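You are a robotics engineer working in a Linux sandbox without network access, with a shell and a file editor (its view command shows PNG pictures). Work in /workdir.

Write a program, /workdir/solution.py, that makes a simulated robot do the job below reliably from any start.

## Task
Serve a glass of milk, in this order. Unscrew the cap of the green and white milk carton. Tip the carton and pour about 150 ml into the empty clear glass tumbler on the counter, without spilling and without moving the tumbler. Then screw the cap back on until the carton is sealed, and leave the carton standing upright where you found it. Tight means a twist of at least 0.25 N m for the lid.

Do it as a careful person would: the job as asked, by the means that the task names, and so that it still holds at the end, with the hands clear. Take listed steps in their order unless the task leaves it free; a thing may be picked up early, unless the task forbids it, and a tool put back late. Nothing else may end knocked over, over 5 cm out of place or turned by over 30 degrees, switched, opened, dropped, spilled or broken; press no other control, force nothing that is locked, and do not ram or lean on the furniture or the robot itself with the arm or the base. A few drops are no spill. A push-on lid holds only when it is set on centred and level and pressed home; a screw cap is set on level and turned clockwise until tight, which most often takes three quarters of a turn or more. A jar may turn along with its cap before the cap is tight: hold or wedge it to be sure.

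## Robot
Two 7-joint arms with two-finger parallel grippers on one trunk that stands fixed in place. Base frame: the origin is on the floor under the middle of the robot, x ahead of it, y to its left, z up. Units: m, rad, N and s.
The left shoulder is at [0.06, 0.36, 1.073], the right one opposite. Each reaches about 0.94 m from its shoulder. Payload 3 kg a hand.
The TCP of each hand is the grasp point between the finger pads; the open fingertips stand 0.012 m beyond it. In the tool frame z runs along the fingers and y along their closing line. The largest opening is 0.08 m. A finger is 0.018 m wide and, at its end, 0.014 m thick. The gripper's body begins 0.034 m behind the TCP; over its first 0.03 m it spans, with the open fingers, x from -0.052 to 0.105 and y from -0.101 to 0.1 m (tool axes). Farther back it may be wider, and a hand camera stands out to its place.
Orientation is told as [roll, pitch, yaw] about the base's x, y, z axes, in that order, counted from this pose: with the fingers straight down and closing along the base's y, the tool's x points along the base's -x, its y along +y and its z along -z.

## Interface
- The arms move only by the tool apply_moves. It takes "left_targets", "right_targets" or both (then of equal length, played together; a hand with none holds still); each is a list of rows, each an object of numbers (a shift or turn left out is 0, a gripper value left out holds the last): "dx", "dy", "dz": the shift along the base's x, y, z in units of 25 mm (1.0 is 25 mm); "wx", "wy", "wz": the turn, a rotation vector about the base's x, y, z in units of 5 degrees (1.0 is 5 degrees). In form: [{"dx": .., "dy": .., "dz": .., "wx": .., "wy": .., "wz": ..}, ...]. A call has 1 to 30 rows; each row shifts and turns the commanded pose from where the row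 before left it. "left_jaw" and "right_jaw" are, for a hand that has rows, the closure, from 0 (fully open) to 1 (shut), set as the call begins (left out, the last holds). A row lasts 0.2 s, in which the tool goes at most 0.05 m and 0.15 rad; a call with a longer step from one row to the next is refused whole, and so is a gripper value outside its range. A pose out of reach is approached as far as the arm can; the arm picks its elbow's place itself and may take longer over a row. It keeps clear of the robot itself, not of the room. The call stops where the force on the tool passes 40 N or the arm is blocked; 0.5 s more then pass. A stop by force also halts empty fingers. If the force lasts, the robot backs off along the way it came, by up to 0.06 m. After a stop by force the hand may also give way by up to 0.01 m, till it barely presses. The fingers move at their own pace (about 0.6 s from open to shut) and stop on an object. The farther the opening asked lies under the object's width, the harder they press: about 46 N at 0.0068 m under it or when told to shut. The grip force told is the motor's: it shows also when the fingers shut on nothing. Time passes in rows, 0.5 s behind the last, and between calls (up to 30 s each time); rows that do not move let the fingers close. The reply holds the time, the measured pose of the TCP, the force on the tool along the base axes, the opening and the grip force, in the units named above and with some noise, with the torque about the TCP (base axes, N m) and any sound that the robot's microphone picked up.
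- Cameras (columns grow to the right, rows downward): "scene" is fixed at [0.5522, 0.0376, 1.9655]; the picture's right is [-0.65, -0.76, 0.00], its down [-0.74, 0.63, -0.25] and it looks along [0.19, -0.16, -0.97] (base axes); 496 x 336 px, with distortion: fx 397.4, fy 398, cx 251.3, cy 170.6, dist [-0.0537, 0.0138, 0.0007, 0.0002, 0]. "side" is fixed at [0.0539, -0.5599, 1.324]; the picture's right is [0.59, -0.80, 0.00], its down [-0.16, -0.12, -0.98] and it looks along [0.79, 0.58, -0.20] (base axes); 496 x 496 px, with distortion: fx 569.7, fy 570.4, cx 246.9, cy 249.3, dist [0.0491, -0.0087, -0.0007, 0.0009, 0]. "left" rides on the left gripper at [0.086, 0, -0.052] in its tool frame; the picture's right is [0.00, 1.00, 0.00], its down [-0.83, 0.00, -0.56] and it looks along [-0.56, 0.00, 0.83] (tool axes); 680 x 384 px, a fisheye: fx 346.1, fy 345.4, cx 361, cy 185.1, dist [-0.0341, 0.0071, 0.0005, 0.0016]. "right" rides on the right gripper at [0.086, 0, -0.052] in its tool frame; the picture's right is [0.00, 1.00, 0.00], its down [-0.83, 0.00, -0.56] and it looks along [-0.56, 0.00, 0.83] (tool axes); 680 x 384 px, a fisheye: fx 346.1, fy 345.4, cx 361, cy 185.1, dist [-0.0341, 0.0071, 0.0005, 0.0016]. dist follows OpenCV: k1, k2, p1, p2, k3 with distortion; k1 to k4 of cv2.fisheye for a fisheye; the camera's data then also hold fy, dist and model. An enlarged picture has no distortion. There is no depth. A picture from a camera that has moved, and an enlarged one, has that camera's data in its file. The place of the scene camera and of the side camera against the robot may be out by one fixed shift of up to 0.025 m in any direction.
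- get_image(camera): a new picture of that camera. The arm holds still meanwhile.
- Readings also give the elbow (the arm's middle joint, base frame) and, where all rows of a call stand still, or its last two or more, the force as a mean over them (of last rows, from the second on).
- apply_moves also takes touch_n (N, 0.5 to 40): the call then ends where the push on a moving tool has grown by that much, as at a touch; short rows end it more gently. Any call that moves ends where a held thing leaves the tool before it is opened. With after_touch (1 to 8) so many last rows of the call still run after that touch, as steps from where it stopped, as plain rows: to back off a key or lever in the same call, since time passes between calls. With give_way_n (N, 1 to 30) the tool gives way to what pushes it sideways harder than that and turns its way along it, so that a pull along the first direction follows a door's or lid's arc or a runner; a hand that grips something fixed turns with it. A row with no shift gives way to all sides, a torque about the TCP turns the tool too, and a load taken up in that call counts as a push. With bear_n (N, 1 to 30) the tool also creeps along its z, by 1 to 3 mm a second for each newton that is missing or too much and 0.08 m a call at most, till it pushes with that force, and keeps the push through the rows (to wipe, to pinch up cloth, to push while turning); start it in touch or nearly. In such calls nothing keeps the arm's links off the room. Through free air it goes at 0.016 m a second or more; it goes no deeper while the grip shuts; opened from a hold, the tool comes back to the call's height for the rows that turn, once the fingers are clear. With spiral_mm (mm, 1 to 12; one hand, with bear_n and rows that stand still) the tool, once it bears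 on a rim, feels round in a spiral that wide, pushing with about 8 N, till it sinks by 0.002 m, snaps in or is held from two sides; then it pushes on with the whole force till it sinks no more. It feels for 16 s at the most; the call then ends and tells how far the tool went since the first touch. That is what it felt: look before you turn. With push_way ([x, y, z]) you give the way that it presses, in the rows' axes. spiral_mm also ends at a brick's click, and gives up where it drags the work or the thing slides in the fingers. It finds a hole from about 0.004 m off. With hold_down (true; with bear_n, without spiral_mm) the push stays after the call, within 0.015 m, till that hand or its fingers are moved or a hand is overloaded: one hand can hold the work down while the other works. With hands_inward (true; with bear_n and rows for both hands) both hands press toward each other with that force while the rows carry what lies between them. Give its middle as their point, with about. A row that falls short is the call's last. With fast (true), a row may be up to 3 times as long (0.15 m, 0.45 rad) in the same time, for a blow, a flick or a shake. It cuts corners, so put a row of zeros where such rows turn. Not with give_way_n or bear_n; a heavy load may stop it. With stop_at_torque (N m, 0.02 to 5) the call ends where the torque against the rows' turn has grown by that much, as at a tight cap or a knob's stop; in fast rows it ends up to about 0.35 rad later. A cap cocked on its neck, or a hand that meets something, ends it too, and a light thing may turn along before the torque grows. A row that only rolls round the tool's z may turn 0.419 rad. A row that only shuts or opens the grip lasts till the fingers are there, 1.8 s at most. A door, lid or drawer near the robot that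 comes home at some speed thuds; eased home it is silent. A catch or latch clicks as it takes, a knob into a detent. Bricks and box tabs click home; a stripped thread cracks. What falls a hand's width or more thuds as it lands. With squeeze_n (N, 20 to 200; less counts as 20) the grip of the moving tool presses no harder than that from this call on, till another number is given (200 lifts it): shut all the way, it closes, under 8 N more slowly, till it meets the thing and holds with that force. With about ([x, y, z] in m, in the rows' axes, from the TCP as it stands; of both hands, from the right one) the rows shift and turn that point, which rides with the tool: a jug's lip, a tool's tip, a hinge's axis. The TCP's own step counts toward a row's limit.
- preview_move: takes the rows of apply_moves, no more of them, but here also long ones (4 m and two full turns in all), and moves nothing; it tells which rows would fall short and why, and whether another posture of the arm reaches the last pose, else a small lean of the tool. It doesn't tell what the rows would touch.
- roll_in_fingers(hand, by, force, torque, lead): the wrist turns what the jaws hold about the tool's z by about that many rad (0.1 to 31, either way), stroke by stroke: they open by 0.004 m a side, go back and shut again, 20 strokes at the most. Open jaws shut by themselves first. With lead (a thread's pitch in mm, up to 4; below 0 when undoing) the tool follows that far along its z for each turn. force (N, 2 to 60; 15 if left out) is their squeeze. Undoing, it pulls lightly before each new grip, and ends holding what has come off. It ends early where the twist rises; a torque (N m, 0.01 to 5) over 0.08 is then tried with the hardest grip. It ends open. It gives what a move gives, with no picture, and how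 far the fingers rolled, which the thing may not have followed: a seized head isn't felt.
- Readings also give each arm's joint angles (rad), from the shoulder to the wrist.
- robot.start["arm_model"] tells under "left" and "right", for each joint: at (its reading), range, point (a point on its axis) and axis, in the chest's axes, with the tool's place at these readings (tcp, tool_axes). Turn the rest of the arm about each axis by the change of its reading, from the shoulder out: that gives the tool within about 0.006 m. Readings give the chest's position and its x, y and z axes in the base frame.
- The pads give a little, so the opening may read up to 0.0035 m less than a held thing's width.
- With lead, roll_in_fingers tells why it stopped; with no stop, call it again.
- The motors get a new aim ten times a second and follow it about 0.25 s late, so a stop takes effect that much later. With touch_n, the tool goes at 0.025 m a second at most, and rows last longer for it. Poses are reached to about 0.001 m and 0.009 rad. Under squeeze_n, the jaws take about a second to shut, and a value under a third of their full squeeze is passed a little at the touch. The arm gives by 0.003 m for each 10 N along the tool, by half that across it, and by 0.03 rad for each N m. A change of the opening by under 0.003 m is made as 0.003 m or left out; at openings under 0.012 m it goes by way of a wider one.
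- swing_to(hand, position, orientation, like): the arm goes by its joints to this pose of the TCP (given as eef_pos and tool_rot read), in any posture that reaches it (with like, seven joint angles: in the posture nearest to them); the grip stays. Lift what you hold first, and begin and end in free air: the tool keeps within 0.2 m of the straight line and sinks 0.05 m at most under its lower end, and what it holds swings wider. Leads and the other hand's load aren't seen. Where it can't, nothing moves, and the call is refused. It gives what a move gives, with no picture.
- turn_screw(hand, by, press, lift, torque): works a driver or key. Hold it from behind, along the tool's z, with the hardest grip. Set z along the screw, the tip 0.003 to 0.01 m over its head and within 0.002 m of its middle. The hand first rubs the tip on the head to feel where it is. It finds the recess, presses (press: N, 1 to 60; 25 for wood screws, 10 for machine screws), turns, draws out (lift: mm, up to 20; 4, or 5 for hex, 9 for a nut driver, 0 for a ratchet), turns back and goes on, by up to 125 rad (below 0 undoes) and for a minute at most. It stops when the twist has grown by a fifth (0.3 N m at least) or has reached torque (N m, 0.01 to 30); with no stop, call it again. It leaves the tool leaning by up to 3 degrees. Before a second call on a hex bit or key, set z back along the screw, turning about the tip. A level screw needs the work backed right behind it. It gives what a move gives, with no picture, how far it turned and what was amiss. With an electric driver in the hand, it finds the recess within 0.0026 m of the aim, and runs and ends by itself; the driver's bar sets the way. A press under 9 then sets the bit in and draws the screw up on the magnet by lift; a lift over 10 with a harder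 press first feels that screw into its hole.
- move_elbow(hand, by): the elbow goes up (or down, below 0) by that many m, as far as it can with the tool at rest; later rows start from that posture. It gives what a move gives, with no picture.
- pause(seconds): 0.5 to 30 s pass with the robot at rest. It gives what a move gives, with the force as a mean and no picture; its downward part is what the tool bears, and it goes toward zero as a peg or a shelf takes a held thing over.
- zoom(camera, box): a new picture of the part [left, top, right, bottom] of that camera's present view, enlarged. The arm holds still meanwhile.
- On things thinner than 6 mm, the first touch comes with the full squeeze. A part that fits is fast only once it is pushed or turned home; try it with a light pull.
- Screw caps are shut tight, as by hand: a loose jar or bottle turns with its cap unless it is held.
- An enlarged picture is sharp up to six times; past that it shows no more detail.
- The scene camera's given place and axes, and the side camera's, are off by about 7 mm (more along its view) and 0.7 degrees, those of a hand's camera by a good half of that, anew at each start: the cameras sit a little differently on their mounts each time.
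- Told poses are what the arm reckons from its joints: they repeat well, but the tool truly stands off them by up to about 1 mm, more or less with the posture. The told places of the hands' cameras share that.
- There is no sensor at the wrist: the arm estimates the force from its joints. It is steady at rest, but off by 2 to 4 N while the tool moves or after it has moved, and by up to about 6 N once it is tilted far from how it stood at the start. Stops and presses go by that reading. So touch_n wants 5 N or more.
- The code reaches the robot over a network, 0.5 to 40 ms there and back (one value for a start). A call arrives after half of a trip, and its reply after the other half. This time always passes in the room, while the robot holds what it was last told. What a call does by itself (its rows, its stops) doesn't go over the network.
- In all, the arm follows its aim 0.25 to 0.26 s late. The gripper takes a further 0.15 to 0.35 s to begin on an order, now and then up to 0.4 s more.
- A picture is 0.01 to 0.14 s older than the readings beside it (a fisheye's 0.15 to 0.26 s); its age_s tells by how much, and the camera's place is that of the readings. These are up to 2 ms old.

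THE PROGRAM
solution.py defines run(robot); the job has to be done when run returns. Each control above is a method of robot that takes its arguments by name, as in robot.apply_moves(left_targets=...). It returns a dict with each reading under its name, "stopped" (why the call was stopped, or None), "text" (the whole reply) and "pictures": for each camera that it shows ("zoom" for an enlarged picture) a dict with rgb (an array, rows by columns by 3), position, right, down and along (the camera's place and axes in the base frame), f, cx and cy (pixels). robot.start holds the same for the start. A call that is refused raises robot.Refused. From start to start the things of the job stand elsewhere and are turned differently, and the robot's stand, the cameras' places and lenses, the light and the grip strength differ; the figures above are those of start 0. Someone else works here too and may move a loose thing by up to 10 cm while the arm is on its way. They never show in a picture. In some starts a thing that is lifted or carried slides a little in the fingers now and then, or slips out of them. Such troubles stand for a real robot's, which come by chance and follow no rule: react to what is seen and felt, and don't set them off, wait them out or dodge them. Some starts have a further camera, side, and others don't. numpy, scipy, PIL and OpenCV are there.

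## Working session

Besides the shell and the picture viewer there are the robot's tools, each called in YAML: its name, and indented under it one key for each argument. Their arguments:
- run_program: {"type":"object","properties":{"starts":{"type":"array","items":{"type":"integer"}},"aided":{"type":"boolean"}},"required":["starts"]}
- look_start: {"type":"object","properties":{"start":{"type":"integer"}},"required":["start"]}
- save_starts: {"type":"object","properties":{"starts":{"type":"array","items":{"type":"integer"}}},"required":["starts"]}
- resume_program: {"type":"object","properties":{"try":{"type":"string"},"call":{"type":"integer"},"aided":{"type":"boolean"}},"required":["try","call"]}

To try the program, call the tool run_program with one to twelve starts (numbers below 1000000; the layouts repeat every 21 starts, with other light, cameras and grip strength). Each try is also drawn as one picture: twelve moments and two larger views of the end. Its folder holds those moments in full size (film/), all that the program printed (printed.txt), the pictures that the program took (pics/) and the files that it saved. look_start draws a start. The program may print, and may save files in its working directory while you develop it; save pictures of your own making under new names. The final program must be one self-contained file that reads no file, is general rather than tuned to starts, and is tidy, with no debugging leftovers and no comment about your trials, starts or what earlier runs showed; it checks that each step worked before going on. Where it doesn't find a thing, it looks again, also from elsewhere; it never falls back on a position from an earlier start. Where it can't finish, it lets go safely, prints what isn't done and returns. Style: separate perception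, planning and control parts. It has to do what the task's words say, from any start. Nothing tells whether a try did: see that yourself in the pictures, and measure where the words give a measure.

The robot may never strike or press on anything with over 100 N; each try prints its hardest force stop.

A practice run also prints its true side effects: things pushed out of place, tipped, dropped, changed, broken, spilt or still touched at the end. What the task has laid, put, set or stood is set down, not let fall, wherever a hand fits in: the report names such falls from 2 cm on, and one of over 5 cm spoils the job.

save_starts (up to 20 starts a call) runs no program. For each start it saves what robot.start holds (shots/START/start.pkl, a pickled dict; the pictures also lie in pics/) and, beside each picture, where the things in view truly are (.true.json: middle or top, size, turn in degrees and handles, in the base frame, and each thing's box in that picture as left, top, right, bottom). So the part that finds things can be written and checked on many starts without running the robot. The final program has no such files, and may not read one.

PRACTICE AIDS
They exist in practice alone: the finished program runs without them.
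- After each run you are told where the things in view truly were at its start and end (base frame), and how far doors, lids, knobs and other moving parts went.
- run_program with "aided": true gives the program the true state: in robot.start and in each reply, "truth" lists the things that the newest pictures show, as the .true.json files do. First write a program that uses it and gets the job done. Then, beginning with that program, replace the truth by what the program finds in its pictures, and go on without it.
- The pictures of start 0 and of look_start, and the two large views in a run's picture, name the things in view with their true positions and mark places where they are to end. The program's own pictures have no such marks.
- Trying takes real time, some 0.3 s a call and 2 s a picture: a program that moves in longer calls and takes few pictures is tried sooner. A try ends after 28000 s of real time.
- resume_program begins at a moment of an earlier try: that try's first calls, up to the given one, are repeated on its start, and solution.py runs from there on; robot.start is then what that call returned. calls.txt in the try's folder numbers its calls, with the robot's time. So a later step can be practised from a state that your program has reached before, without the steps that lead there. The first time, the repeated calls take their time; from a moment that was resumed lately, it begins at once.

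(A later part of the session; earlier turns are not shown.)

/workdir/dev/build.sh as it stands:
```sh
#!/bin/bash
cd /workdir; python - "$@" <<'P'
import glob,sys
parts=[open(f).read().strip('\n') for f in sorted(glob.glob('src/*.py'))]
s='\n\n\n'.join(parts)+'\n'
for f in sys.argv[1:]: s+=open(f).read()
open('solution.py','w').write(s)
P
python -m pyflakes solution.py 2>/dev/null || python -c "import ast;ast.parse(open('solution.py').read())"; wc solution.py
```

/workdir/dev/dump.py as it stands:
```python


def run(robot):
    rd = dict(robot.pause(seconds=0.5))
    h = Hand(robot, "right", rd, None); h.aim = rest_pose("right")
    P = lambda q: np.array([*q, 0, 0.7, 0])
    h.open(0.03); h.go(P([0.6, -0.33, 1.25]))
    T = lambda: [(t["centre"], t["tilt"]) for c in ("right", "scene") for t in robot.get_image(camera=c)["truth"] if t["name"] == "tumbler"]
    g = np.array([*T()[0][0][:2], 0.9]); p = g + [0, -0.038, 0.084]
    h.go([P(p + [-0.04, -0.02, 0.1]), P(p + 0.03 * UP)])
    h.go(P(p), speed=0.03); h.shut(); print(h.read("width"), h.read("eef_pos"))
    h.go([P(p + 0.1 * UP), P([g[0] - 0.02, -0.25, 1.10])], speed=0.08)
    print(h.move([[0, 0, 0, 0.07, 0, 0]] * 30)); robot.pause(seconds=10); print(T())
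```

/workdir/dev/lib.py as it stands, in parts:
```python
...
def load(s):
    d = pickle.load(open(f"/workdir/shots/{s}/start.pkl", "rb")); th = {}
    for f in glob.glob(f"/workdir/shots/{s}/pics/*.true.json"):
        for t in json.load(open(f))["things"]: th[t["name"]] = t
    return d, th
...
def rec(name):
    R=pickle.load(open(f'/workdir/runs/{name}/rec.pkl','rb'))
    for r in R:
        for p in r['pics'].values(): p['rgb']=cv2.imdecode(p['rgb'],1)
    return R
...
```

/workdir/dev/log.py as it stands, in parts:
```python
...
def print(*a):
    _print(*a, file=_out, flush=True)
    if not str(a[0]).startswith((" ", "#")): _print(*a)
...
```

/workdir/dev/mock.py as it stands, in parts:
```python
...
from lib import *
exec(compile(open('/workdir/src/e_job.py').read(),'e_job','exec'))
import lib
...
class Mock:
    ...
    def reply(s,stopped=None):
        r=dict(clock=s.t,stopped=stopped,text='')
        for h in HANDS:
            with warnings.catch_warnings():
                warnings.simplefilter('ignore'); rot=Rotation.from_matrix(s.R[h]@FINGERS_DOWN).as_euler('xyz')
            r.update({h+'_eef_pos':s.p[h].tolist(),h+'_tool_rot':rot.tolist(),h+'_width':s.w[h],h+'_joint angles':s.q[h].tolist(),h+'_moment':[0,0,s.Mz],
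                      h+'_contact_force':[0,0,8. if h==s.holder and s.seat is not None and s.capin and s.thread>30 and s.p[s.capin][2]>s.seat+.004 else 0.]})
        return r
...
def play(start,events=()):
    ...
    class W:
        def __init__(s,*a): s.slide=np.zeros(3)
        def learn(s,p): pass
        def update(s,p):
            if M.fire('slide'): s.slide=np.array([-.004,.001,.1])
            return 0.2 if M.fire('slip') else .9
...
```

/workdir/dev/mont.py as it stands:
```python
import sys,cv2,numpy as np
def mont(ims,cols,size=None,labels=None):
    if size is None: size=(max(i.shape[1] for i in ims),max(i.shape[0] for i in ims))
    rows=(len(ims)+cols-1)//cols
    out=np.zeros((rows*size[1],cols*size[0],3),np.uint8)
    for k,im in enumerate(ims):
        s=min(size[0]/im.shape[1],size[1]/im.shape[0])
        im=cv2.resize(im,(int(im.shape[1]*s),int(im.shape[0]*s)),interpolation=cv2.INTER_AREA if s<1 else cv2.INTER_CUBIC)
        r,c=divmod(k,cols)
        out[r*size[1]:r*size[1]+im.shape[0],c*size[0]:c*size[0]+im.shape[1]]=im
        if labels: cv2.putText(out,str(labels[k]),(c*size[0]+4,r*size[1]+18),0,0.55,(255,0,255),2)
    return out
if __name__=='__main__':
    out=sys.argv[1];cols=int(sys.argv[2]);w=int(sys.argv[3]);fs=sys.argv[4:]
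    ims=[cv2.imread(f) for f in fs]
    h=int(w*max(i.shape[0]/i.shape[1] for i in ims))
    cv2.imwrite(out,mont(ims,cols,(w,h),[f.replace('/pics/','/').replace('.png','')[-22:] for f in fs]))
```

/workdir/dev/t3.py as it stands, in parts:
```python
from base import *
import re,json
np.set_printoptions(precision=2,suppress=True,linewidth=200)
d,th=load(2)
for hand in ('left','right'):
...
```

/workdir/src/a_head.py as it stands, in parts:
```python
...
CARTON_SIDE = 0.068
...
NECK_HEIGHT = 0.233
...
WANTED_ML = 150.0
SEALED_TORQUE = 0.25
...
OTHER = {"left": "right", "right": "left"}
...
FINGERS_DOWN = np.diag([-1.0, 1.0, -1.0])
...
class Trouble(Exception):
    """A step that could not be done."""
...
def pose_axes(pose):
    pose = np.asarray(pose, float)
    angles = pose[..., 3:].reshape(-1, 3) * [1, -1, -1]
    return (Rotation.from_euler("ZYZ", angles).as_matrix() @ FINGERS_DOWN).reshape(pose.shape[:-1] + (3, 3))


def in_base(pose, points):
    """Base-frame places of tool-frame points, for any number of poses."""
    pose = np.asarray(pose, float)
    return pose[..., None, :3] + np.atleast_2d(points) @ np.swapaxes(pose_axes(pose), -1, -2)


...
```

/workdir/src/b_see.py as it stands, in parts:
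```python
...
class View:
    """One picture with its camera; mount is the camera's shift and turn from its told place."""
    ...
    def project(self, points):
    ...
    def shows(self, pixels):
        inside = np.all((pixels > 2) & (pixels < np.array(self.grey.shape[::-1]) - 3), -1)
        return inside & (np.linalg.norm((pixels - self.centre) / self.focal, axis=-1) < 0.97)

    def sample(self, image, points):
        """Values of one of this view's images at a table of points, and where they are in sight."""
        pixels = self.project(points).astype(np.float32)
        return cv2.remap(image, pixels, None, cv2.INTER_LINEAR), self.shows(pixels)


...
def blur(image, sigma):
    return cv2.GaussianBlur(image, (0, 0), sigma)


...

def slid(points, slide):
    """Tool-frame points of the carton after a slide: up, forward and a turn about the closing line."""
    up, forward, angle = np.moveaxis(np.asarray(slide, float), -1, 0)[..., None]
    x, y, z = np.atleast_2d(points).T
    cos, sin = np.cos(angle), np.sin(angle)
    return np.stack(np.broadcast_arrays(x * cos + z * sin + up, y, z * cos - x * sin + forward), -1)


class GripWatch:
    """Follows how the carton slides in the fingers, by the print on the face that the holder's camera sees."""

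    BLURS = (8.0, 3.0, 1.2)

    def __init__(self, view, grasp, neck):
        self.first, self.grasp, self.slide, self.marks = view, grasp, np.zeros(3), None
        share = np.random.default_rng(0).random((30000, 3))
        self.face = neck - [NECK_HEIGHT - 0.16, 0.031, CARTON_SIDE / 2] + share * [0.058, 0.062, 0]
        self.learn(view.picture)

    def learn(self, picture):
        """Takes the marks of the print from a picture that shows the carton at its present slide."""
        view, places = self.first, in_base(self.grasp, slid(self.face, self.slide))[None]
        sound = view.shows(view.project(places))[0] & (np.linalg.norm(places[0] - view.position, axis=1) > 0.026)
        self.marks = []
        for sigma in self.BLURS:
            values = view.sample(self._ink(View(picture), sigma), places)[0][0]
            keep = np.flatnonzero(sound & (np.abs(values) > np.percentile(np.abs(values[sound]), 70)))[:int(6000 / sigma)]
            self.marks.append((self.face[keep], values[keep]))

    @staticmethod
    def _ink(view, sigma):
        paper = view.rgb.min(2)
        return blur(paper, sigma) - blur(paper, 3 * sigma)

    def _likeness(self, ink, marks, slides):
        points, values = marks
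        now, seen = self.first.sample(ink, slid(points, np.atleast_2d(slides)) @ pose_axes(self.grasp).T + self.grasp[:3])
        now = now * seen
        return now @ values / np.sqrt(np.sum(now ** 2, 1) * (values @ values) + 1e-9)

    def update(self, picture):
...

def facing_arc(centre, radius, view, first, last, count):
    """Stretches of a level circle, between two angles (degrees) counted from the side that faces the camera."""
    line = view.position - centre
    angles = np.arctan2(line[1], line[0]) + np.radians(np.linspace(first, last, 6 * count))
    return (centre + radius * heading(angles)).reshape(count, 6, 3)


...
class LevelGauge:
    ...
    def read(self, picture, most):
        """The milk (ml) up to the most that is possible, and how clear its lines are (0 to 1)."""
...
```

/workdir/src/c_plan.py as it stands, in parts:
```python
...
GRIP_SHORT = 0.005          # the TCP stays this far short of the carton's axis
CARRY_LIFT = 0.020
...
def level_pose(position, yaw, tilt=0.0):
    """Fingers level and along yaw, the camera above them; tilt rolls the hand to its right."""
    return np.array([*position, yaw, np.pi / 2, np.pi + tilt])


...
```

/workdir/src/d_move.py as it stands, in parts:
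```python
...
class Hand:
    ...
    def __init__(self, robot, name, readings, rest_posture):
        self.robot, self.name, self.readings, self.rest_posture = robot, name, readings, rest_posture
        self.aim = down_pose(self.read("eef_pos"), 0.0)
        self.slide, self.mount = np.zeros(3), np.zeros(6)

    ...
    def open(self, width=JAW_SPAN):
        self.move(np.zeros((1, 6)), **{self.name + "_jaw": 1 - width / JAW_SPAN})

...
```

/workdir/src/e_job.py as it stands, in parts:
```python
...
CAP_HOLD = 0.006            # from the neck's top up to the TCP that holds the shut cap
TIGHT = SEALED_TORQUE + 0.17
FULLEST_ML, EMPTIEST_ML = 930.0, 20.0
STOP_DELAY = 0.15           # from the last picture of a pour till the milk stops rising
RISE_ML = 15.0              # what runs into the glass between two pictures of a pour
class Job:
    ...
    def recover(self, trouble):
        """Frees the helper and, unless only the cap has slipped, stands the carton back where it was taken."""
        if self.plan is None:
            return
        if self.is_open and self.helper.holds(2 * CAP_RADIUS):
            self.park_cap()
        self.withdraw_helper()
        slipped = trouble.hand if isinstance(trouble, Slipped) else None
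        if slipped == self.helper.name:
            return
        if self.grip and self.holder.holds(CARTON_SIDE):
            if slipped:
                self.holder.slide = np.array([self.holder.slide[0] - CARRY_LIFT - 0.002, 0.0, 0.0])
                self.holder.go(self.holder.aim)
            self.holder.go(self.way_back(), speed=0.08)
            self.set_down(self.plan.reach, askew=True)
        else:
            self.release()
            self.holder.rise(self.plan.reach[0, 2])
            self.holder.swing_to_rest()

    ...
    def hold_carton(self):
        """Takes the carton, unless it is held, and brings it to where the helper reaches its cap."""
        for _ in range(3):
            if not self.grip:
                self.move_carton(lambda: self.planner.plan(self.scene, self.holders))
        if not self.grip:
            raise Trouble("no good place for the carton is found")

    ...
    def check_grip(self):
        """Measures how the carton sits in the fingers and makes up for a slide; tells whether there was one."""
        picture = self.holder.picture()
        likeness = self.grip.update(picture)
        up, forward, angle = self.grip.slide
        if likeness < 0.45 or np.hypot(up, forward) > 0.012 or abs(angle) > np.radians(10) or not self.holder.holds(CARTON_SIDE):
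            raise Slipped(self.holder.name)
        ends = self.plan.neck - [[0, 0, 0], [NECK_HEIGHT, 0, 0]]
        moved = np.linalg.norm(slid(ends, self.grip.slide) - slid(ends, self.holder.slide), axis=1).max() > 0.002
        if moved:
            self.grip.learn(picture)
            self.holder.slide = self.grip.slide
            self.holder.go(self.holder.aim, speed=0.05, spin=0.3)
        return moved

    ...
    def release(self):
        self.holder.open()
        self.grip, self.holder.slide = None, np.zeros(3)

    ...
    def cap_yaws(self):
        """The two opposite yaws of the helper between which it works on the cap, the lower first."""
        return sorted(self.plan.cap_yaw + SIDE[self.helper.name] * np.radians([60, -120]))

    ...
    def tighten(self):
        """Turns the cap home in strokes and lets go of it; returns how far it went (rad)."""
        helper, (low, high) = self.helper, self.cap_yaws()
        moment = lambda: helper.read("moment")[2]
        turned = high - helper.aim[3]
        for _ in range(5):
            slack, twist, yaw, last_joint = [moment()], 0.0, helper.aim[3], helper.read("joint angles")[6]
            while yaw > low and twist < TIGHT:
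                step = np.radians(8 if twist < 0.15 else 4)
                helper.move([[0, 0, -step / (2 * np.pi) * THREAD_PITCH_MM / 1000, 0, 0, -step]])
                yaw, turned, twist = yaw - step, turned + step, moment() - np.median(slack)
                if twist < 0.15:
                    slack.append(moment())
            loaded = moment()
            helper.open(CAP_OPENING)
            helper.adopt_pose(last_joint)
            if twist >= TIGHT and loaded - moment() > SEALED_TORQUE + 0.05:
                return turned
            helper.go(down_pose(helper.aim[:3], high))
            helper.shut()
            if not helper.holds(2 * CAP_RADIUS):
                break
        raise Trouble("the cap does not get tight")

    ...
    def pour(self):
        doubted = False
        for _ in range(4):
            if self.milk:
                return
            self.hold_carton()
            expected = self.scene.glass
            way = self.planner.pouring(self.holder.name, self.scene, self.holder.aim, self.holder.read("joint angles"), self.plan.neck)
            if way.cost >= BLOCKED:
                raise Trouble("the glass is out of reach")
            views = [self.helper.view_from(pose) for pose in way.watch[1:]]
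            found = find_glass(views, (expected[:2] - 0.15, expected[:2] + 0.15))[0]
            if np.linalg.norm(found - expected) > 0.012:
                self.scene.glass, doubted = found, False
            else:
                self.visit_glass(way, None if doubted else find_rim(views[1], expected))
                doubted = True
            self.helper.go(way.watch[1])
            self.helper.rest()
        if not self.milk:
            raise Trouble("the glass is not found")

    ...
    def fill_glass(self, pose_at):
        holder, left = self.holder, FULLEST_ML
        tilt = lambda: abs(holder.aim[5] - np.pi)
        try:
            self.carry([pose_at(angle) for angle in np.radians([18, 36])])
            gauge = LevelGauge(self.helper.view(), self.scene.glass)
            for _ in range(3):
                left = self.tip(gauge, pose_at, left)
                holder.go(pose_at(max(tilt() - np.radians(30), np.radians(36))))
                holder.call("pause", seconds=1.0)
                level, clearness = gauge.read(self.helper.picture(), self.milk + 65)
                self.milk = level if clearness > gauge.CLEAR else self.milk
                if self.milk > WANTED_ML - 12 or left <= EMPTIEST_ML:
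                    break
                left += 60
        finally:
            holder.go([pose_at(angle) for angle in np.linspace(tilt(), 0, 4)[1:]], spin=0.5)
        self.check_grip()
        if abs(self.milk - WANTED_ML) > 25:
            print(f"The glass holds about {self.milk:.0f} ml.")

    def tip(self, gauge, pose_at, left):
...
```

```bash
cd /workdir/dev; cat > t46.py <<'P'
from lib import *
R=pickle.load(open('/workdir/runs/031_start42/rec.pkl','rb'))
for r in R:
    if r['name']=='pause': print(r['rep']['text']); print(list(r['rep'])); break
for r in R:
    if 'bear_n' in r['kw']: print(r['rep']['text']); break
for name in sorted(glob.glob('/workdir/runs/031_*')+glob.glob('/workdir/runs/019_*')):
    R=pickle.load(open(name+'/rec.pkl','rb'))
    T=[r for r in R if r['tag'].endswith('tighten') and r['name']=='apply_moves']
    h='left' if 'left_targets' in T[0]['kw'] else 'right'; o=OTHER[h]
    m=np.array([r['rep'][h+'_moment'] for r in T]); mo=np.array([r['rep'][o+'_moment'] for r in T])
    print(name[-11:],h,'sd',m[:12].std(0),'holder sd',mo[:12].std(0),'last helper',m[-6:,2]-np.median(m[:-6,2]),'holder',mo[-6:,2]-np.median(mo[:-6,2]))
P
python t46.py
```

```text
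clock: 199.7
left_eef_pos: [0.7679, -0.0315, 1.1103]
left_tool_rot: [0.002, -0.607, -1.4]
left_contact_force: [0.5, -0.2, -1.3]
left_mean force: [0.62, -0.24, -1.36]
left_moment: [0.09, 0.02, 0.1]
left_width: 0.0451
left_finger_force: 0.0
left_joint angles: [0.389, 0.688, 0.038, 1.103, 0.546, 1.054, -1.189]
left_elbow: [0.303, 0.2568, 1.2651]
right_eef_pos: [0.7327, -0.332, 1.0221]
right_tool_rot: [1.572, 0.552, -2.443]
right_contact_force: [-1.1, 1.9, -7.2]
right_mean force: [-1.2, 1.88, -7.22]
right_moment: [0.13, 0.26, -0.25]
right_width: 0.0665
right_finger_force: 43.7
right_joint angles: [0.913, 0.539, -0.702, 1.986, -1.684, 1.058, -1.646]
right_elbow: [0.2341, -0.221, 1.3118]
chest position: [0.0001, -0.0, 1.0729]
chest axes: [[1.0, 0.0, -0.0001], [0.0, 1.0, 0.0001], [0.0001, -0.0001, 1.0]]
['stopped', 'text', 'clock', 'left_eef_pos', 'left_tool_rot', 'left_contact_force', 'left_mean force', 'left_moment', 'left_width', 'left_finger_force', 'left_joint angles', 'left_elbow', 'right_eef_pos', 'right_tool_rot', 'right_contact_force', 'right_mean force', 'right_moment', 'right_width', 'right_finger_force', 'right_joint angles', 'right_elbow', 'chest position', 'chest axes']
clock: 256.5
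left_eef_pos: [0.5844, -0.0629, 1.1654]
left_tool_rot: [0.002, 0.002, 0.372]
left_contact_force: [0.4, -1.2, 4.8]
left_mean force: [0.99, -1.11, 2.51]
left_moment: [0.02, 0.21, 0.14]
left_width: 0.0262
left_finger_force: 44.1
left_joint angles: [0.913, 0.398, -0.307, 1.3, 0.119, 1.461, 0.986]
left_elbow: [0.199, 0.221, 1.3341]
right_eef_pos: [0.5789, -0.0606, 1.0591]
right_tool_rot: [-0.098, 1.562, 2.867]
right_contact_force: [-0.5, 1.9, -10.3]
right_mean force: [-0.32, 2.06, -8.28]
right_moment: [-0.02, 0.54, -0.5]
right_width: 0.0665
right_finger_force: 44.1
right_joint angles: [1.299, 0.119, -0.555, 2.349, -2.063, 1.126, -0.559]
right_elbow: [0.1309, -0.268, 1.3781]
left joints allow a turn about the tool's z of: [4.712, -1.047]
chest position: [0.0001, 0.0001, 1.0729]
chest axes: [[1.0, 0.0, -0.0001], [0.0, 1.0, 0.0], [0.0001, 0.0, 1.0]]
019_start24 right sd [0.11  0.111 0.048] holder sd [0.113 0.119 0.045] last helper [-0.12  0.01  0.1   0.39  0.43  0.01] holder [-0.04 -0.07 -0.27 -0.41 -0.67 -0.29]
019_start25 left sd [0.128 0.094 0.075] holder sd [0.091 0.116 0.071] last helper [ 0.11  0.07  0.34  0.3   0.39 -0.01] holder [-0.08 -0.16 -0.4  -0.36 -0.43 -0.07]
019_start28 left sd [0.198 0.16  0.083] holder sd [0.158 0.111 0.089] last helper [-0.12  0.15  0.3   0.42  0.54  0.16] holder [-0.11 -0.21 -0.31 -0.46 -0.45 -0.11]
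019_start29 right sd [0.035 0.086 0.053] holder sd [0.069 0.033 0.052] last helper [ 0.195  0.255  0.325  0.345  0.405 -0.135] holder [-0.36 -0.49 -0.51 -0.42 -0.53 -0.05]
019_start31 left sd [0.097 0.107 0.075] holder sd [0.092 0.071 0.131] last helper [ 0.13  0.15  0.17  0.16  0.4  -0.05] holder [-0.12 -0.2  -0.33 -0.32 -0.43 -0.03]
019_start33 right sd [0.104 0.117 0.081] holder sd [0.114 0.135 0.114] last helper [ 0.28  0.34  0.27  0.39  0.58 -0.05] holder [-0.065 -0.215 -0.295 -0.305 -0.355  0.135]
031_start42 left sd [0.137 0.178 0.073] holder sd [0.064 0.106 0.032] last helper [0.09 0.21 0.15 0.24 0.43 0.04] holder [-0.225 -0.305 -0.365 -0.565 -0.625 -0.175]
031_start51 left sd [0.226 0.083 0.103] holder sd [0.105 0.045 0.07 ] last helper [ 0.11  0.19  0.45  0.49  0.72 -0.11] holder [-0.11 -0.21 -0.36 -0.34 -0.57  0.13]
031_start53 right sd [0.121 0.137 0.038] holder sd [0.081 0.067 0.053] last helper [ 0.29  0.36  0.39  0.37  0.52 -0.05] holder [-0.08 -0.13 -0.2  -0.18 -0.61 -0.05]
031_start55 right sd [0.088 0.101 0.046] holder sd [0.047 0.051 0.077] last helper [0.2  0.33 0.31 0.25 0.43 0.09] holder [-0.16 -0.18 -0.22 -0.31 -0.32  0.15]
031_start56 right sd [0.131 0.181 0.064] holder sd [0.058 0.154 0.114] last helper [0.2  0.2  0.28 0.35 0.46 0.  ] holder [-0.19 -0.3  -0.42 -0.55 -0.59  0.06]
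031_start57 right sd [0.067 0.114 0.039] holder sd [0.091 0.06  0.097] last helper [ 0.15  0.19  0.29  0.3   0.44 -0.04] holder [-0.18 -0.28 -0.39 -0.24 -0.43  0.16]
031_start58 right sd [0.129 0.125 0.032] holder sd [0.078 0.119 0.079] last helper [ 0.09  0.32  0.24  0.37  0.48 -0.02] holder [-0.11 -0.26 -0.2  -0.29 -0.61 -0.01]
031_start59 right sd [0.107 0.11  0.041] holder sd [0.125 0.09  0.1  ] last helper [ 0.09  0.29  0.25  0.35  0.68 -0.19] holder [-0.35 -0.42 -0.74 -0.5  -0.88  0.02]
031_start60 right sd [0.085 0.131 0.077] holder sd [0.053 0.059 0.058] last helper [0.07 0.07 0.26 0.46 0.47 0.02] holder [-0.17 -0.15 -0.15 -0.31 -0.41 -0.12]
031_start61 left sd [0.167 0.076 0.076] holder sd [0.091 0.078 0.054] last helper [ 0.   -0.07  0.1   0.12  0.45 -0.13] holder [-0.005  0.045 -0.125 -0.305 -0.425 -0.045]
031_start62 left sd [0.135 0.146 0.073] holder sd [0.085 0.151 0.06 ] last helper [-0.26  0.22  0.33  0.29  0.45 -0.04] holder [ 0.02 -0.11 -0.19 -0.3  -0.39  0.07]
```

```bash
cd /workdir; grep -n "> close_carton" runs/031_start56/log.txt; sed -n '150,162p' runs/031_start56/calls.txt | cut -c1-140; dev/build.sh dev/dump.py
```

```text
92: [159 220.8] > close_carton
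150 206.3 s apply_moves
151 208.0 s apply_moves
152 209.7 s apply_moves
153 209.7 s get_image
154 213.9 s apply_moves
155 213.9 s get_image
156 216.2 s apply_moves
157 216.2 s get_image
158 218.1 s apply_moves
159 220.8 s apply_moves
160 222.7 s apply_moves
161 225.0 s apply_moves
162 227.3 s apply_moves
 1600  9524 80176 solution.py
```

resume_program:
  try: "031_start56"
  call: 159
  aided: true

```text
start 56: the program ran to its end; ended at 254 s after 15 calls; force stops 0; side effects: glass tipped; spilled 146 ml or g; spilled 10 ml, which were soaked up; glass was pushed out of place; glass is still touched; milk carton is still touched; picture: runs/032_start56/film.png
truly, at the start (base frame, m): milk carton middle [0.91, 0.067, 1.016], turned -59.0 degrees; tumbler middle [0.873, -0.103, 0.946], turned 155.0 degrees
truly, at the end (base frame, m): milk carton middle [0.585, 0.062, 1.035], turned -59.0 degrees; tumbler middle [0.857, -0.231, 1.15], turned -168.0 degrees; microwave door middle [0.978, -0.174, 1.041], turned to 0.0 degrees (shut 0.0, open 100.0); microwave power dial middle [0.95, -0.403, 1.094], turned to 180.0 degrees (shut 0.0, open 180.0); microwave timer dial middle [0.95, -0.403, 0.997], turned to 0.0 degrees (shut 0.0, open 300.0); lid middle [0.8, -0.441, 0.905], turned 129.0 degrees; microwave turntable middle [1.144, -0.182, 0.948], turned to 0.0 degrees (shut 0.0, open 90.0)
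truly, parts that move: microwave door turns from 0 (shut) to 100 (open) degrees: 0 at the start, 0 to 0 on the way, 0 at the end; microwave power dial turns from 0 (shut) to 180 (open) degrees: 180 at the start, 180 to 180 on the way, 180 at the end; microwave timer dial turns from 0 (shut) to 300 (open) degrees: 0 at the start, 0 to 0 on the way, 0 at the end; microwave turntable turns from 0 (shut) to 90 (open) degrees: 0 at the start, 0 to 0 on the way, 0 at the end
0.0053 [ 0.8732 -0.1407  0.9847]
None
[([0.857, -0.231, 1.15], 116), ([0.857, -0.231, 1.15], 116)]
```

```bash
cd /workdir; python - <<'P'
p='src/b_see.py'; s=open(p).read()
old=s[s.index("def slid(points"):s.index("def facing_arc(")]
new='''def slid(points, slide):
    """Tool-frame points of the carton after a slide: up, forward, a turn about the closing line, and aside."""
    up, forward, angle, aside = np.moveaxis(np.asarray(slide, float), -1, 0)[..., None]
    x, y, z = np.atleast_2d(points).T
    cos, sin = np.cos(angle), np.sin(angle)
    return np.stack([x * cos + z * sin + up, y + aside, z * cos - x * sin + forward], -1)


class GripWatch:
    """Follows how the carton slides in the fingers, by the print on the face that the holder's camera sees."""

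    BLURS = (8.0, 3.0, 1.2)
    SCALE = np.array([0.001, 0.001, 0.015, 0.0005])

    def __init__(self, view, grasp, neck):
        self.first, self.grasp, self.slide, self.marks = view, grasp, np.zeros(4), None
        share = np.random.default_rng(0).random((30000, 3))
        self.face = neck - [NECK_HEIGHT - 0.16, 0.031, CARTON_SIDE / 2] + share * [0.058, 0.062, 0]
        self.learn(view.picture)

    def learn(self, picture):
        """Takes the marks of the print from a picture that shows the carton at its present slide."""
        view, places = self.first, in_base(self.grasp, slid(self.face, self.slide))[None]
        sound = view.shows(view.project(places))[0] & (np.linalg.norm(places[0] - view.position, axis=1) > 0.026)
        self.marks = []
        for sigma in self.BLURS:
            values = view.sample(self._ink(View(picture), sigma), places)[0][0]
            keep = np.flatnonzero(sound & (np.abs(values) > np.percentile(np.abs(values[sound]), 70)))[:int(6000 / sigma)]
            self.marks.append((self.face[keep], values[keep]))

    @staticmethod
    def _ink(view, sigma):
        paper = view.rgb.min(2)
        return blur(paper, sigma) - blur(paper, 3 * sigma)

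    def _likeness(self, ink, marks, slides):
        points, values = marks
        now, seen = self.first.sample(ink, slid(points, np.atleast_2d(slides)) @ pose_axes(self.grasp).T + self.grasp[:3])
        now = now * seen
        return now @ values / np.sqrt(np.sum(now ** 2, 1) * (values @ values) + 1e-9)

    def _refine(self, levels, slide):
        """The slide that matches best near a guess, and its likeness, through ever sharper levels."""
        for ink, marks, sigma in levels:
            simplex = slide / self.SCALE + np.vstack([np.zeros(4), np.eye(4)]) * sigma / 8
            fit = optimize.minimize(lambda p: -self._likeness(ink, marks, p * self.SCALE)[0], simplex[0], method="Nelder-Mead",
                                    options=dict(initial_simplex=simplex, xatol=0.03, fatol=1e-3))
            slide = fit.x * self.SCALE
        return slide, -fit.fun

    def update(self, picture):
        """Measures the slide in a new picture, and returns how well the print matches (0 to 1)."""
        levels = [(self._ink(View(picture), sigma), marks, sigma) for marks, sigma in zip(self.marks, self.BLURS)]
        fits = [self._refine(levels[-1:], self.slide)]
        if fits[0][1] < 0.85:
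            steps = np.array(list(itertools.product(np.arange(-12, 3, 1.5), (-2, 0, 2), np.arange(-6, 7, 1.5), [0])))
            tried = self.slide + steps * self.SCALE
            far = tried[np.argmax(self._likeness(*levels[0][:2], tried))]
            fits += [self._refine(levels[1:], self.slide), self._refine(levels, self.slide), self._refine(levels, far)]
        self.slide, likeness = max(fits, key=lambda fit: fit[1])
        return likeness


'''
s=s.replace(old,new); open(p,'w').write(s)

p='src/d_move.py'; s=open(p).read()
s=s.replace("self.slide, self.mount = np.zeros(3), np.zeros(6)","self.slide, self.mount = np.zeros(4), np.zeros(6)")
open(p,'w').write(s)

p='src/e_job.py'; s=open(p).read()
s=s.replace("np.array([self.holder.slide[0] - CARRY_LIFT - 0.002, 0.0, 0.0])","np.array([self.holder.slide[0] - CARRY_LIFT - 0.002, 0.0, 0.0, 0.0])")
s=s.replace("up, forward, angle = self.grip.slide","up, forward, angle, _ = self.grip.slide")
s=s.replace("self.grip, self.holder.slide = None, np.zeros(3)","self.grip, self.holder.slide = None, np.zeros(4)")
s=s.replace("TIGHT = SEALED_TORQUE + 0.17","TIGHT = SEALED_TORQUE + 0.19")
s=s.replace('''        """Turns the cap home in strokes and lets go of it; returns how far it went (rad)."""
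        helper, (low, high) = self.helper, self.cap_yaws()
        moment = lambda: helper.read("moment")[2]
''','''        """Turns the cap home in strokes and lets go of it; returns how far it went (rad).

        Both hands feel the twist, in opposite ways, and their mean is steadier than either.
        """
        helper, (low, high) = self.helper, self.cap_yaws()
        moment = lambda: (helper.read("moment")[2] - self.holder.read("moment")[2]) / 2
''')
s=s.replace('''            if self.milk:
                return
            self.hold_carton()
''','''            if self.milk > LEAST_ML:
                return
            self.hold_carton()
''')
s=s.replace('''        if not self.milk:
            raise Trouble("the glass is not found")''','''        if self.milk <= LEAST_ML:
            raise Trouble(f"the glass has got {self.milk:.0f} ml")''')
s=s.replace('''        if abs(self.milk - WANTED_ML) > 25:
            print(f"The glass holds about {self.milk:.0f} ml.")
''','''        if self.milk > MOST_ML:
            print(f"Too much was poured: the glass holds about {self.milk:.0f} ml.")
''')
s=s.replace("FULLEST_ML, EMPTIEST_ML = 930.0, 20.0\n","FULLEST_ML, EMPTIEST_ML = 930.0, 20.0       # in the carton\nLEAST_ML, MOST_ML = WANTED_ML - 25, WANTED_ML + 25      # in the glass\n")
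open(p,'w').write(s)
p='dev/mock.py'; s=open(p).read()
s=s.replace("h+'_moment':[0,0,s.Mz]","h+'_moment':[0,0,-s.Mz if h==s.holder else s.Mz]").replace("s.slide=np.zeros(3)","s.slide=np.zeros(4)").replace("np.array([-.004,.001,.1])","np.array([-.004,.001,.1,0])")
open(p,'w').write(s)
P
cd dev; cat t43.py; cat > t47.py <<'P'
"""Replay of the grip tracker on recorded runs."""
from lib import *
for name in sys.argv[1:]:
    R=rec(name); W=None; out=[]; last=np.zeros(4); T=0;N=0
    for r in R:
        if r['name']=='apply_moves': prev=r
        if r['name']!='get_image': continue
        cam=r['kw']['camera']
        if cam=='scene': continue
        p=r['pics'][cam]
        w=prev['rep'][cam+'_width']
        if not(.06<w<.07): continue
        if r['tag'].endswith('take_carton'):
            R_=Rotation.from_euler('xyz',prev['rep'][cam+'_tool_rot']).as_matrix()@FINGERS_DOWN
            z=prev['rep'][cam+'_eef_pos'][2]
            g=level_pose(prev['rep'][cam+'_eef_pos'],np.arctan2(R_[1,2],R_[0,2])); neck=np.array([NECK_HEIGHT-round(z-.9,3),0,GRIP_SHORT])
            W=GripWatch(View(p),g,neck); last=np.zeros(4); out.append('|'); continue
        t=time.process_time(); q=W.update(p); T+=time.process_time()-t; N+=1
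        ends=neck-[[0,0,0],[NECK_HEIGHT,0,0]]
        moved=np.linalg.norm(slid(ends,W.slide)-slid(ends,last),axis=1).max()>.002
        if moved or q<.8: out.append(f"{r['n']}:q{q:.2f}[{W.slide[0]*1e3:.1f} {W.slide[1]*1e3:.1f} {np.degrees(W.slide[2]):.1f} {W.slide[3]*1e3:.1f}]")
        if moved and q>.45: W.learn(p); last=W.slide
    print(name,f'{T/N:.2f}s',' '.join(out),f"end q{q:.2f}",W.slide*[1e3,1e3,57.3,1e3])
P
OMP_NUM_THREADS=1 python t47.py $(cd ../runs; ls -d 031_* 019_* 013_*) 2>&1 | cut -c1-420
```

```text
from lib import *
D=pickle.load(open('gauges.pkl','rb')); ims=[];lab=[]
for n,n2 in (('019_start24','029_start24'),('019_start33','030_start33')):
    m,g,a,b,t=D[n]; G=LevelGauge(View(a,m),g)
    for p in [b]+pickle.load(open(f'/workdir/runs/{n2}/again.pkl','rb')):
        v=View(p,m); foot,q=find_rim(v,g); lev=.0495; k=7
        im=cv2.resize(bgr(p),None,fx=k,fy=k,interpolation=cv2.INTER_CUBIC)
        for P,col in ((circle(foot+lev*UP,milk_radius(lev),40),(255,0,255)),(circle(foot+RIM_HEIGHT*UP,RIM_RADIUS,40),(0,255,255)),(circle(foot,.0352,40),(0,255,0))):
            for u,vv in (v.project(P)+.5)*k-.5: cv2.circle(im,(int(u),int(vv)),2,col,-1)
        ims.append(crop(im,v,foot+.046*UP,int(.06*346/np.linalg.norm(v.position-foot-.046*UP)),k)); lab.append(f"{n[-2:]} {G.read(p,230)[0]:.0f}")
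save([cv2.resize(i,(560,560),interpolation=cv2.INTER_AREA) for i in ims],3,None,lab)
013_start22 0.20s | 37:q0.88[-2.7 0.5 -1.3 -0.1] 52:q0.90[-3.1 0.5 -3.0 0.0] 79:q0.93[-3.8 0.5 -5.5 0.0] 96:q0.79[-3.6 0.5 -5.4 -0.0] 103:q0.74[-3.6 0.5 -5.4 0.0] 110:q0.76[-3.6 0.5 -5.4 -0.0] 211:q0.94[-3.9 0.5 -6.7 0.1] end q0.96 [-3.893  0.521 -6.66   0.123]
013_start23 0.09s | end q0.91 [-0.405 -0.105 -0.622  0.088]
013_start25 0.19s | 37:q0.32[4.3 -2.0 -0.4 0.1] | 89:q0.26[-19.8 -0.7 -1.3 1.0] | end q0.97 [-0.252 -0.021 -0.126 -0.184]
013_start26 0.20s | 95:q0.79[-0.1 -0.3 0.1 0.1] 102:q0.79[-0.0 -0.3 0.1 0.1] 109:q0.80[-0.1 -0.2 0.2 0.1] end q0.94 [-0.271 -0.161  0.075  0.164]
013_start27 0.09s | end q0.97 [-0.329 -0.086  0.315 -0.294]
Traceback (most recent call last):
  File "/workdir/dev/t47.py", line 23, in <module>
    print(name,f'{T/N:.2f}s',' '.join(out),f"end q{q:.2f}",W.slide*[1e3,1e3,57.3,1e3])
                  ~^~
ZeroDivisionError: division by zero
```

```bash
cd /workdir/dev; OMP_NUM_THREADS=1 python t47.py $(cd ../runs; ls -d 031_* 019_*) 2>&1 | cut -c1-420
```

```text
019_start24 0.09s | end q0.93 [-0.175  0.127 -0.021 -0.204]
019_start25 0.11s | 212:q0.93[-0.6 -0.0 -1.8 -0.1] end q0.93 [-0.605 -0.038 -1.795 -0.063]
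019_start28 0.11s | end q0.99 [-0.307  0.024  0.224 -0.01 ]
019_start29 0.10s | 206:q0.86[0.0 0.5 0.8 0.0] end q0.88 [0.046 0.535 0.829 0.049]
019_start31 0.29s | 42:q0.86[-0.5 0.4 -2.9 -0.2] 84:q0.84[-0.5 0.6 -2.1 -0.2] 92:q0.71[-0.3 0.6 -2.0 -0.2] 99:q0.61[-0.3 0.5 -2.0 -0.2] 206:q0.79[-0.8 0.5 -2.5 -0.2] end q0.79 [-0.778  0.537 -2.533 -0.233]
019_start33 0.09s | | | end q0.90 [ 0.023 -0.019  0.011  0.023]
031_start42 0.11s | end q0.96 [-0.18   0.005  0.441  0.171]
031_start51 0.23s | 91:q0.78[0.1 -0.2 0.2 -0.1] 98:q0.77[0.1 -0.2 0.2 -0.1] 105:q0.71[0.1 -0.2 0.2 -0.1] 112:q0.60[0.5 -0.1 0.5 -0.3] 119:q0.56[1.7 -0.5 0.7 -0.7] | 177:q0.45[-18.1 0.1 1.2 -0.4] | 236:q0.72[-1.2 -0.1 -0.8 0.1] 239:q0.93[-2.1 0.1 -2.2 -0.2] 251:q0.96[-2.8 -0.2 -3.5 -0.3] 265:q0.79[-2.8 -0.4 -3.6 -0.3] 272:q0.76[-2.8 -0.4 -3.6 -0.3] 279:q0.69[-2.6 -0.4 -3.6 -0.4] 286:q0.67[-2.7 -0.4 -3.6 -0.3] end q0.9
031_start53 0.10s | end q0.90 [-0.077  0.462 -0.114 -0.898]
031_start55 0.13s | 99:q0.79[0.0 0.1 0.1 0.2] 138:q0.87[-0.2 1.1 -1.1 0.2] end q0.94 [-0.643  1.533 -1.547  0.36 ]
031_start56 0.09s | end q0.98 [-0.247  0.382 -0.217  0.069]
031_start57 0.10s | end q0.95 [-0.8   -0.116 -0.187 -0.416]
031_start58 0.09s | end q0.94 [-0.046  0.236  0.086 -0.004]
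031_start59 0.13s | 42:q0.22[-1.8 -0.7 -4.7 1.3] | 99:q0.92[-2.1 -0.4 -3.1 -0.4] 102:q0.93[-2.6 -0.7 -5.1 -0.4] 151:q0.91[-3.7 -1.0 -7.4 -0.5] end q0.95 [-3.816 -1.026 -7.54  -0.364]
031_start60 0.11s | 76:q0.84[-0.7 0.6 -3.1 -0.2] end q0.99 [-1.04   0.461 -3.571 -0.179]
031_start61 0.12s | end q0.92 [-0.239  0.136 -0.137  0.17 ]
031_start62 0.12s | 91:q0.71[0.2 -0.1 -0.2 0.1] 98:q0.58[0.2 -0.2 -0.2 0.1] end q0.97 [-0.337  0.038 -0.306  0.107]
```

```bash
cd /workdir/dev; python - <<'P'
s=open('t47.py').read()
s=s.replace("    R=rec(name);","""    import re
    MT=[(int(m[1]),dict(left=np.array(m[2].split(),float)/1e3,right=np.array(m[3].split(),float)/1e3)) for m in re.finditer(r'\\[(\\d+) \\S+\\] calibrate \\d+ spots \\[(.*?)\\] \\[(.*?)\\]',open(f'/workdir/runs/{name}/log.txt').read())]
    R=rec(name);""").replace("GripWatch(View(p),g,neck)","GripWatch(View(p,[m for n,m in MT if n<r['n']][-1][cam]),g,neck)")
open('t47.py','w').write(s)
P
OMP_NUM_THREADS=1 python t47.py $(cd ../runs; ls -d 031_* 019_* 013_start2*) 2>&1 | cut -c1-420; grep calibrate ../runs/031_start51/log.txt
```

```text
013_start22 0.15s | 37:q0.93[-3.2 0.8 -1.3 -0.1] 52:q0.97[-3.5 1.3 -3.0 0.0] 79:q0.98[-4.3 1.8 -5.7 0.0] 211:q0.98[-4.3 2.1 -6.8 0.1] end q1.00 [-4.265  2.14  -6.763  0.148]
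013_start23 0.12s | end q0.96 [-0.298  0.056 -0.571  0.167]
013_start25 0.22s | 37:q0.34[-15.9 1.7 4.2 -0.4] | 89:q0.28[-21.0 1.4 0.9 1.0] | end q0.97 [-0.272  0.003 -0.105 -0.198]
013_start26 0.13s | end q0.97 [-0.242 -0.111  0.114  0.201]
013_start27 0.09s | end q0.96 [-0.353  0.01   0.293 -0.254]
019_start24 0.10s | end q0.94 [-0.203  0.124 -0.045 -0.236]
019_start25 0.11s | 212:q0.97[-0.4 0.5 -1.6 -0.1] end q0.97 [-0.445  0.476 -1.598 -0.071]
019_start28 0.12s | end q0.99 [-0.288  0.022  0.217 -0.017]
019_start29 0.08s | end q0.97 [-0.393  0.07   0.556  0.085]
019_start31 0.30s | 42:q0.94[-0.3 1.4 -2.8 -0.3] 92:q0.83[-0.3 1.3 -2.0 -0.3] 206:q0.80[-0.9 1.3 -2.6 -0.3] end q0.80 [-0.881  1.331 -2.649 -0.285]
019_start33 0.09s | | | end q0.97 [0.058 0.007 0.039 0.017]
031_start42 0.17s | 91:q0.78[0.2 -0.3 0.2 0.1] 98:q0.78[0.2 -0.3 0.2 0.1] 105:q0.75[0.3 -0.3 0.2 0.2] 112:q0.74[0.2 -0.3 0.1 0.1] end q0.95 [-0.169  0.023  0.436  0.189]
031_start51 0.21s | | 177:q0.45[-19.0 -0.0 1.3 -0.5] | 236:q0.71[-1.4 0.1 -0.7 -0.0] 239:q0.94[-2.3 0.4 -2.0 -0.3] 251:q0.97[-3.0 -0.0 -3.4 -0.3] 265:q0.80[-2.8 -0.4 -3.6 -0.4] 272:q0.78[-2.7 -0.3 -3.5 -0.4] 279:q0.76[-2.7 -0.3 -3.5 -0.4] 286:q0.75[-2.6 -0.3 -3.5 -0.4] end q0.97 [-3.112  0.068 -3.171 -0.218]
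031_start53 0.12s | end q0.89 [-0.143  0.33  -0.247 -0.896]
031_start55 0.14s | 138:q0.80[-0.2 -0.5 -1.8 0.3] end q0.89 [-0.64  -0.557 -2.389  0.424]
031_start56 0.09s | end q0.98 [-0.208  0.392 -0.218  0.071]
031_start57 0.09s | end q0.95 [-0.24   0.336  0.395 -0.358]
031_start58 0.08s | end q0.98 [-0.127  0.188 -0.015  0.002]
031_start59 0.11s | 42:q0.10[-1.2 -2.5 0.6 0.4] | 99:q0.96[-2.3 0.5 -2.9 -0.5] 102:q0.97[-2.7 0.8 -4.8 -0.4] 151:q0.93[-3.4 1.7 -6.4 -0.6] end q0.96 [-3.537  1.596 -6.514 -0.414]
031_start60 0.11s | 76:q0.82[-0.8 -0.3 -3.0 -0.2] end q0.94 [-1.039 -0.377 -3.321 -0.161]
031_start61 0.09s | end q0.99 [-0.085  0.175 -0.101  0.246]
031_start62 0.10s | end q0.99 [-0.343  0.244 -0.214  0.156]
    [27 50.9] calibrate 1692 spots [ 0.1  2.4  1.9 -4.8  3.9  6.7] [-3.3 -2.3 -4.9 -0.7  5.2  3.3] (4.7s)
    [164 266.6] calibrate 1781 spots [-0.6  2.1  2.7 -4.8  4.1  5.3] [-3.1 -2.  -2.9 -2.7  6.5  2.5] (4.7s)
    [221 362.9] calibrate 1890 spots [-0.4  2.   2.7 -5.9  4.3  7.3] [-2.8 -2.  -2.4 -0.7  4.5  3.7] (4.2s)
```

```bash
cd /workdir; dev/build.sh dev/log.py; cd dev; export OMP_NUM_THREADS=1; (timeout 570 python mock.py ev 10 2>&1 | grep -v "^      {" | cut -c1-200)
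```

```text
 1694 10203 85995 solution.py
   event move in open_carton/hold_carton/move_carton/take_carton/reach_carton
10 [('move', 'reach', 1)] t=354 calls 159 milk 143 thread 288 held None off [-0.    0.05] -0.00 left []
   event slip in open_carton/hold_carton/move_carton/carry/check_grip
10 [('slip', 'hold_carton', 0)] t=372 calls 174 milk 143 thread 288 held None off [-0. -0.] -0.00 left []
   event slip in open_carton/sight_neck/check_grip
10 [('slip', 'sight', 1)] t=404 calls 181 milk 143 thread 288 held None off [-0. -0.] -0.00 left []
   event slip in pour/visit_glass/carry/check_grip
10 [('slip', 'visit', 1)] t=404 calls 181 milk 143 thread 288 held None off [-0. -0.] -0.00 left []
   event slip in pour/visit_glass/fill_glass/tip/check_grip
10 [('slip', 'tip', 0)] t=417 calls 189 milk 143 thread 288 held None off [-0. -0.] -0.00 left []
   event slip in close_carton/sight_neck/check_grip
10 [('slip', 'close_carton/sight', 0)] t=420 calls 197 milk 143 thread 288 held None off [-0. -0.] -0.00 left []
   event slip in put_back/carry/check_grip
10 [('slip', 'put_back', 1)] t=298 calls 149 milk 143 thread 288 held None off [-0. -0.] -0.00 left []
   event slide in open_carton/sight_neck/check_grip
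   event slide in pour/visit_glass/carry/check_grip
10 [('slide', 'sight', 1), ('slide', 'visit', 1)] t=303 calls 144 milk 144 thread 288 held None off [-0.014  0.003] -0.00 left []
   event drop in open_carton/park_cap
10 [('drop', 'park', 2)] t=290 calls 141 milk 143 thread 288 held None off [-0. -0.] -0.00 left []
   event drop in close_carton/fetch_cap
10 [('drop', 'fetch', 4)] t=323 calls 161 milk 143 thread 288 held None off [-0. -0.] -0.00 left []
   event capmove in close_carton/fetch_cap
10 [('capmove', 'fetch', 0)] t=302 calls 147 milk 143 thread 288 held None off [-0. -0.] -0.00 left []
   event miss in close_carton/start_thread
   event miss in close_carton/start_thread
10 [('miss', 'start', 0), ('miss', 'start', 0)] t=300 calls 146 milk 143 thread 288 held None off [-0. -0.] -0.00 left []
   event glass in pour
10 [('glass', 'pour', 0)] t=303 calls 145 milk 143 thread 288 held None off [-0. -0.] 0.00 left []
   event rim in pour/visit_glass
10 [('rim', 'visit', 1)] t=315 calls 149 milk 143 thread 288 held None off [-0. -0.] -0.00 left []
```

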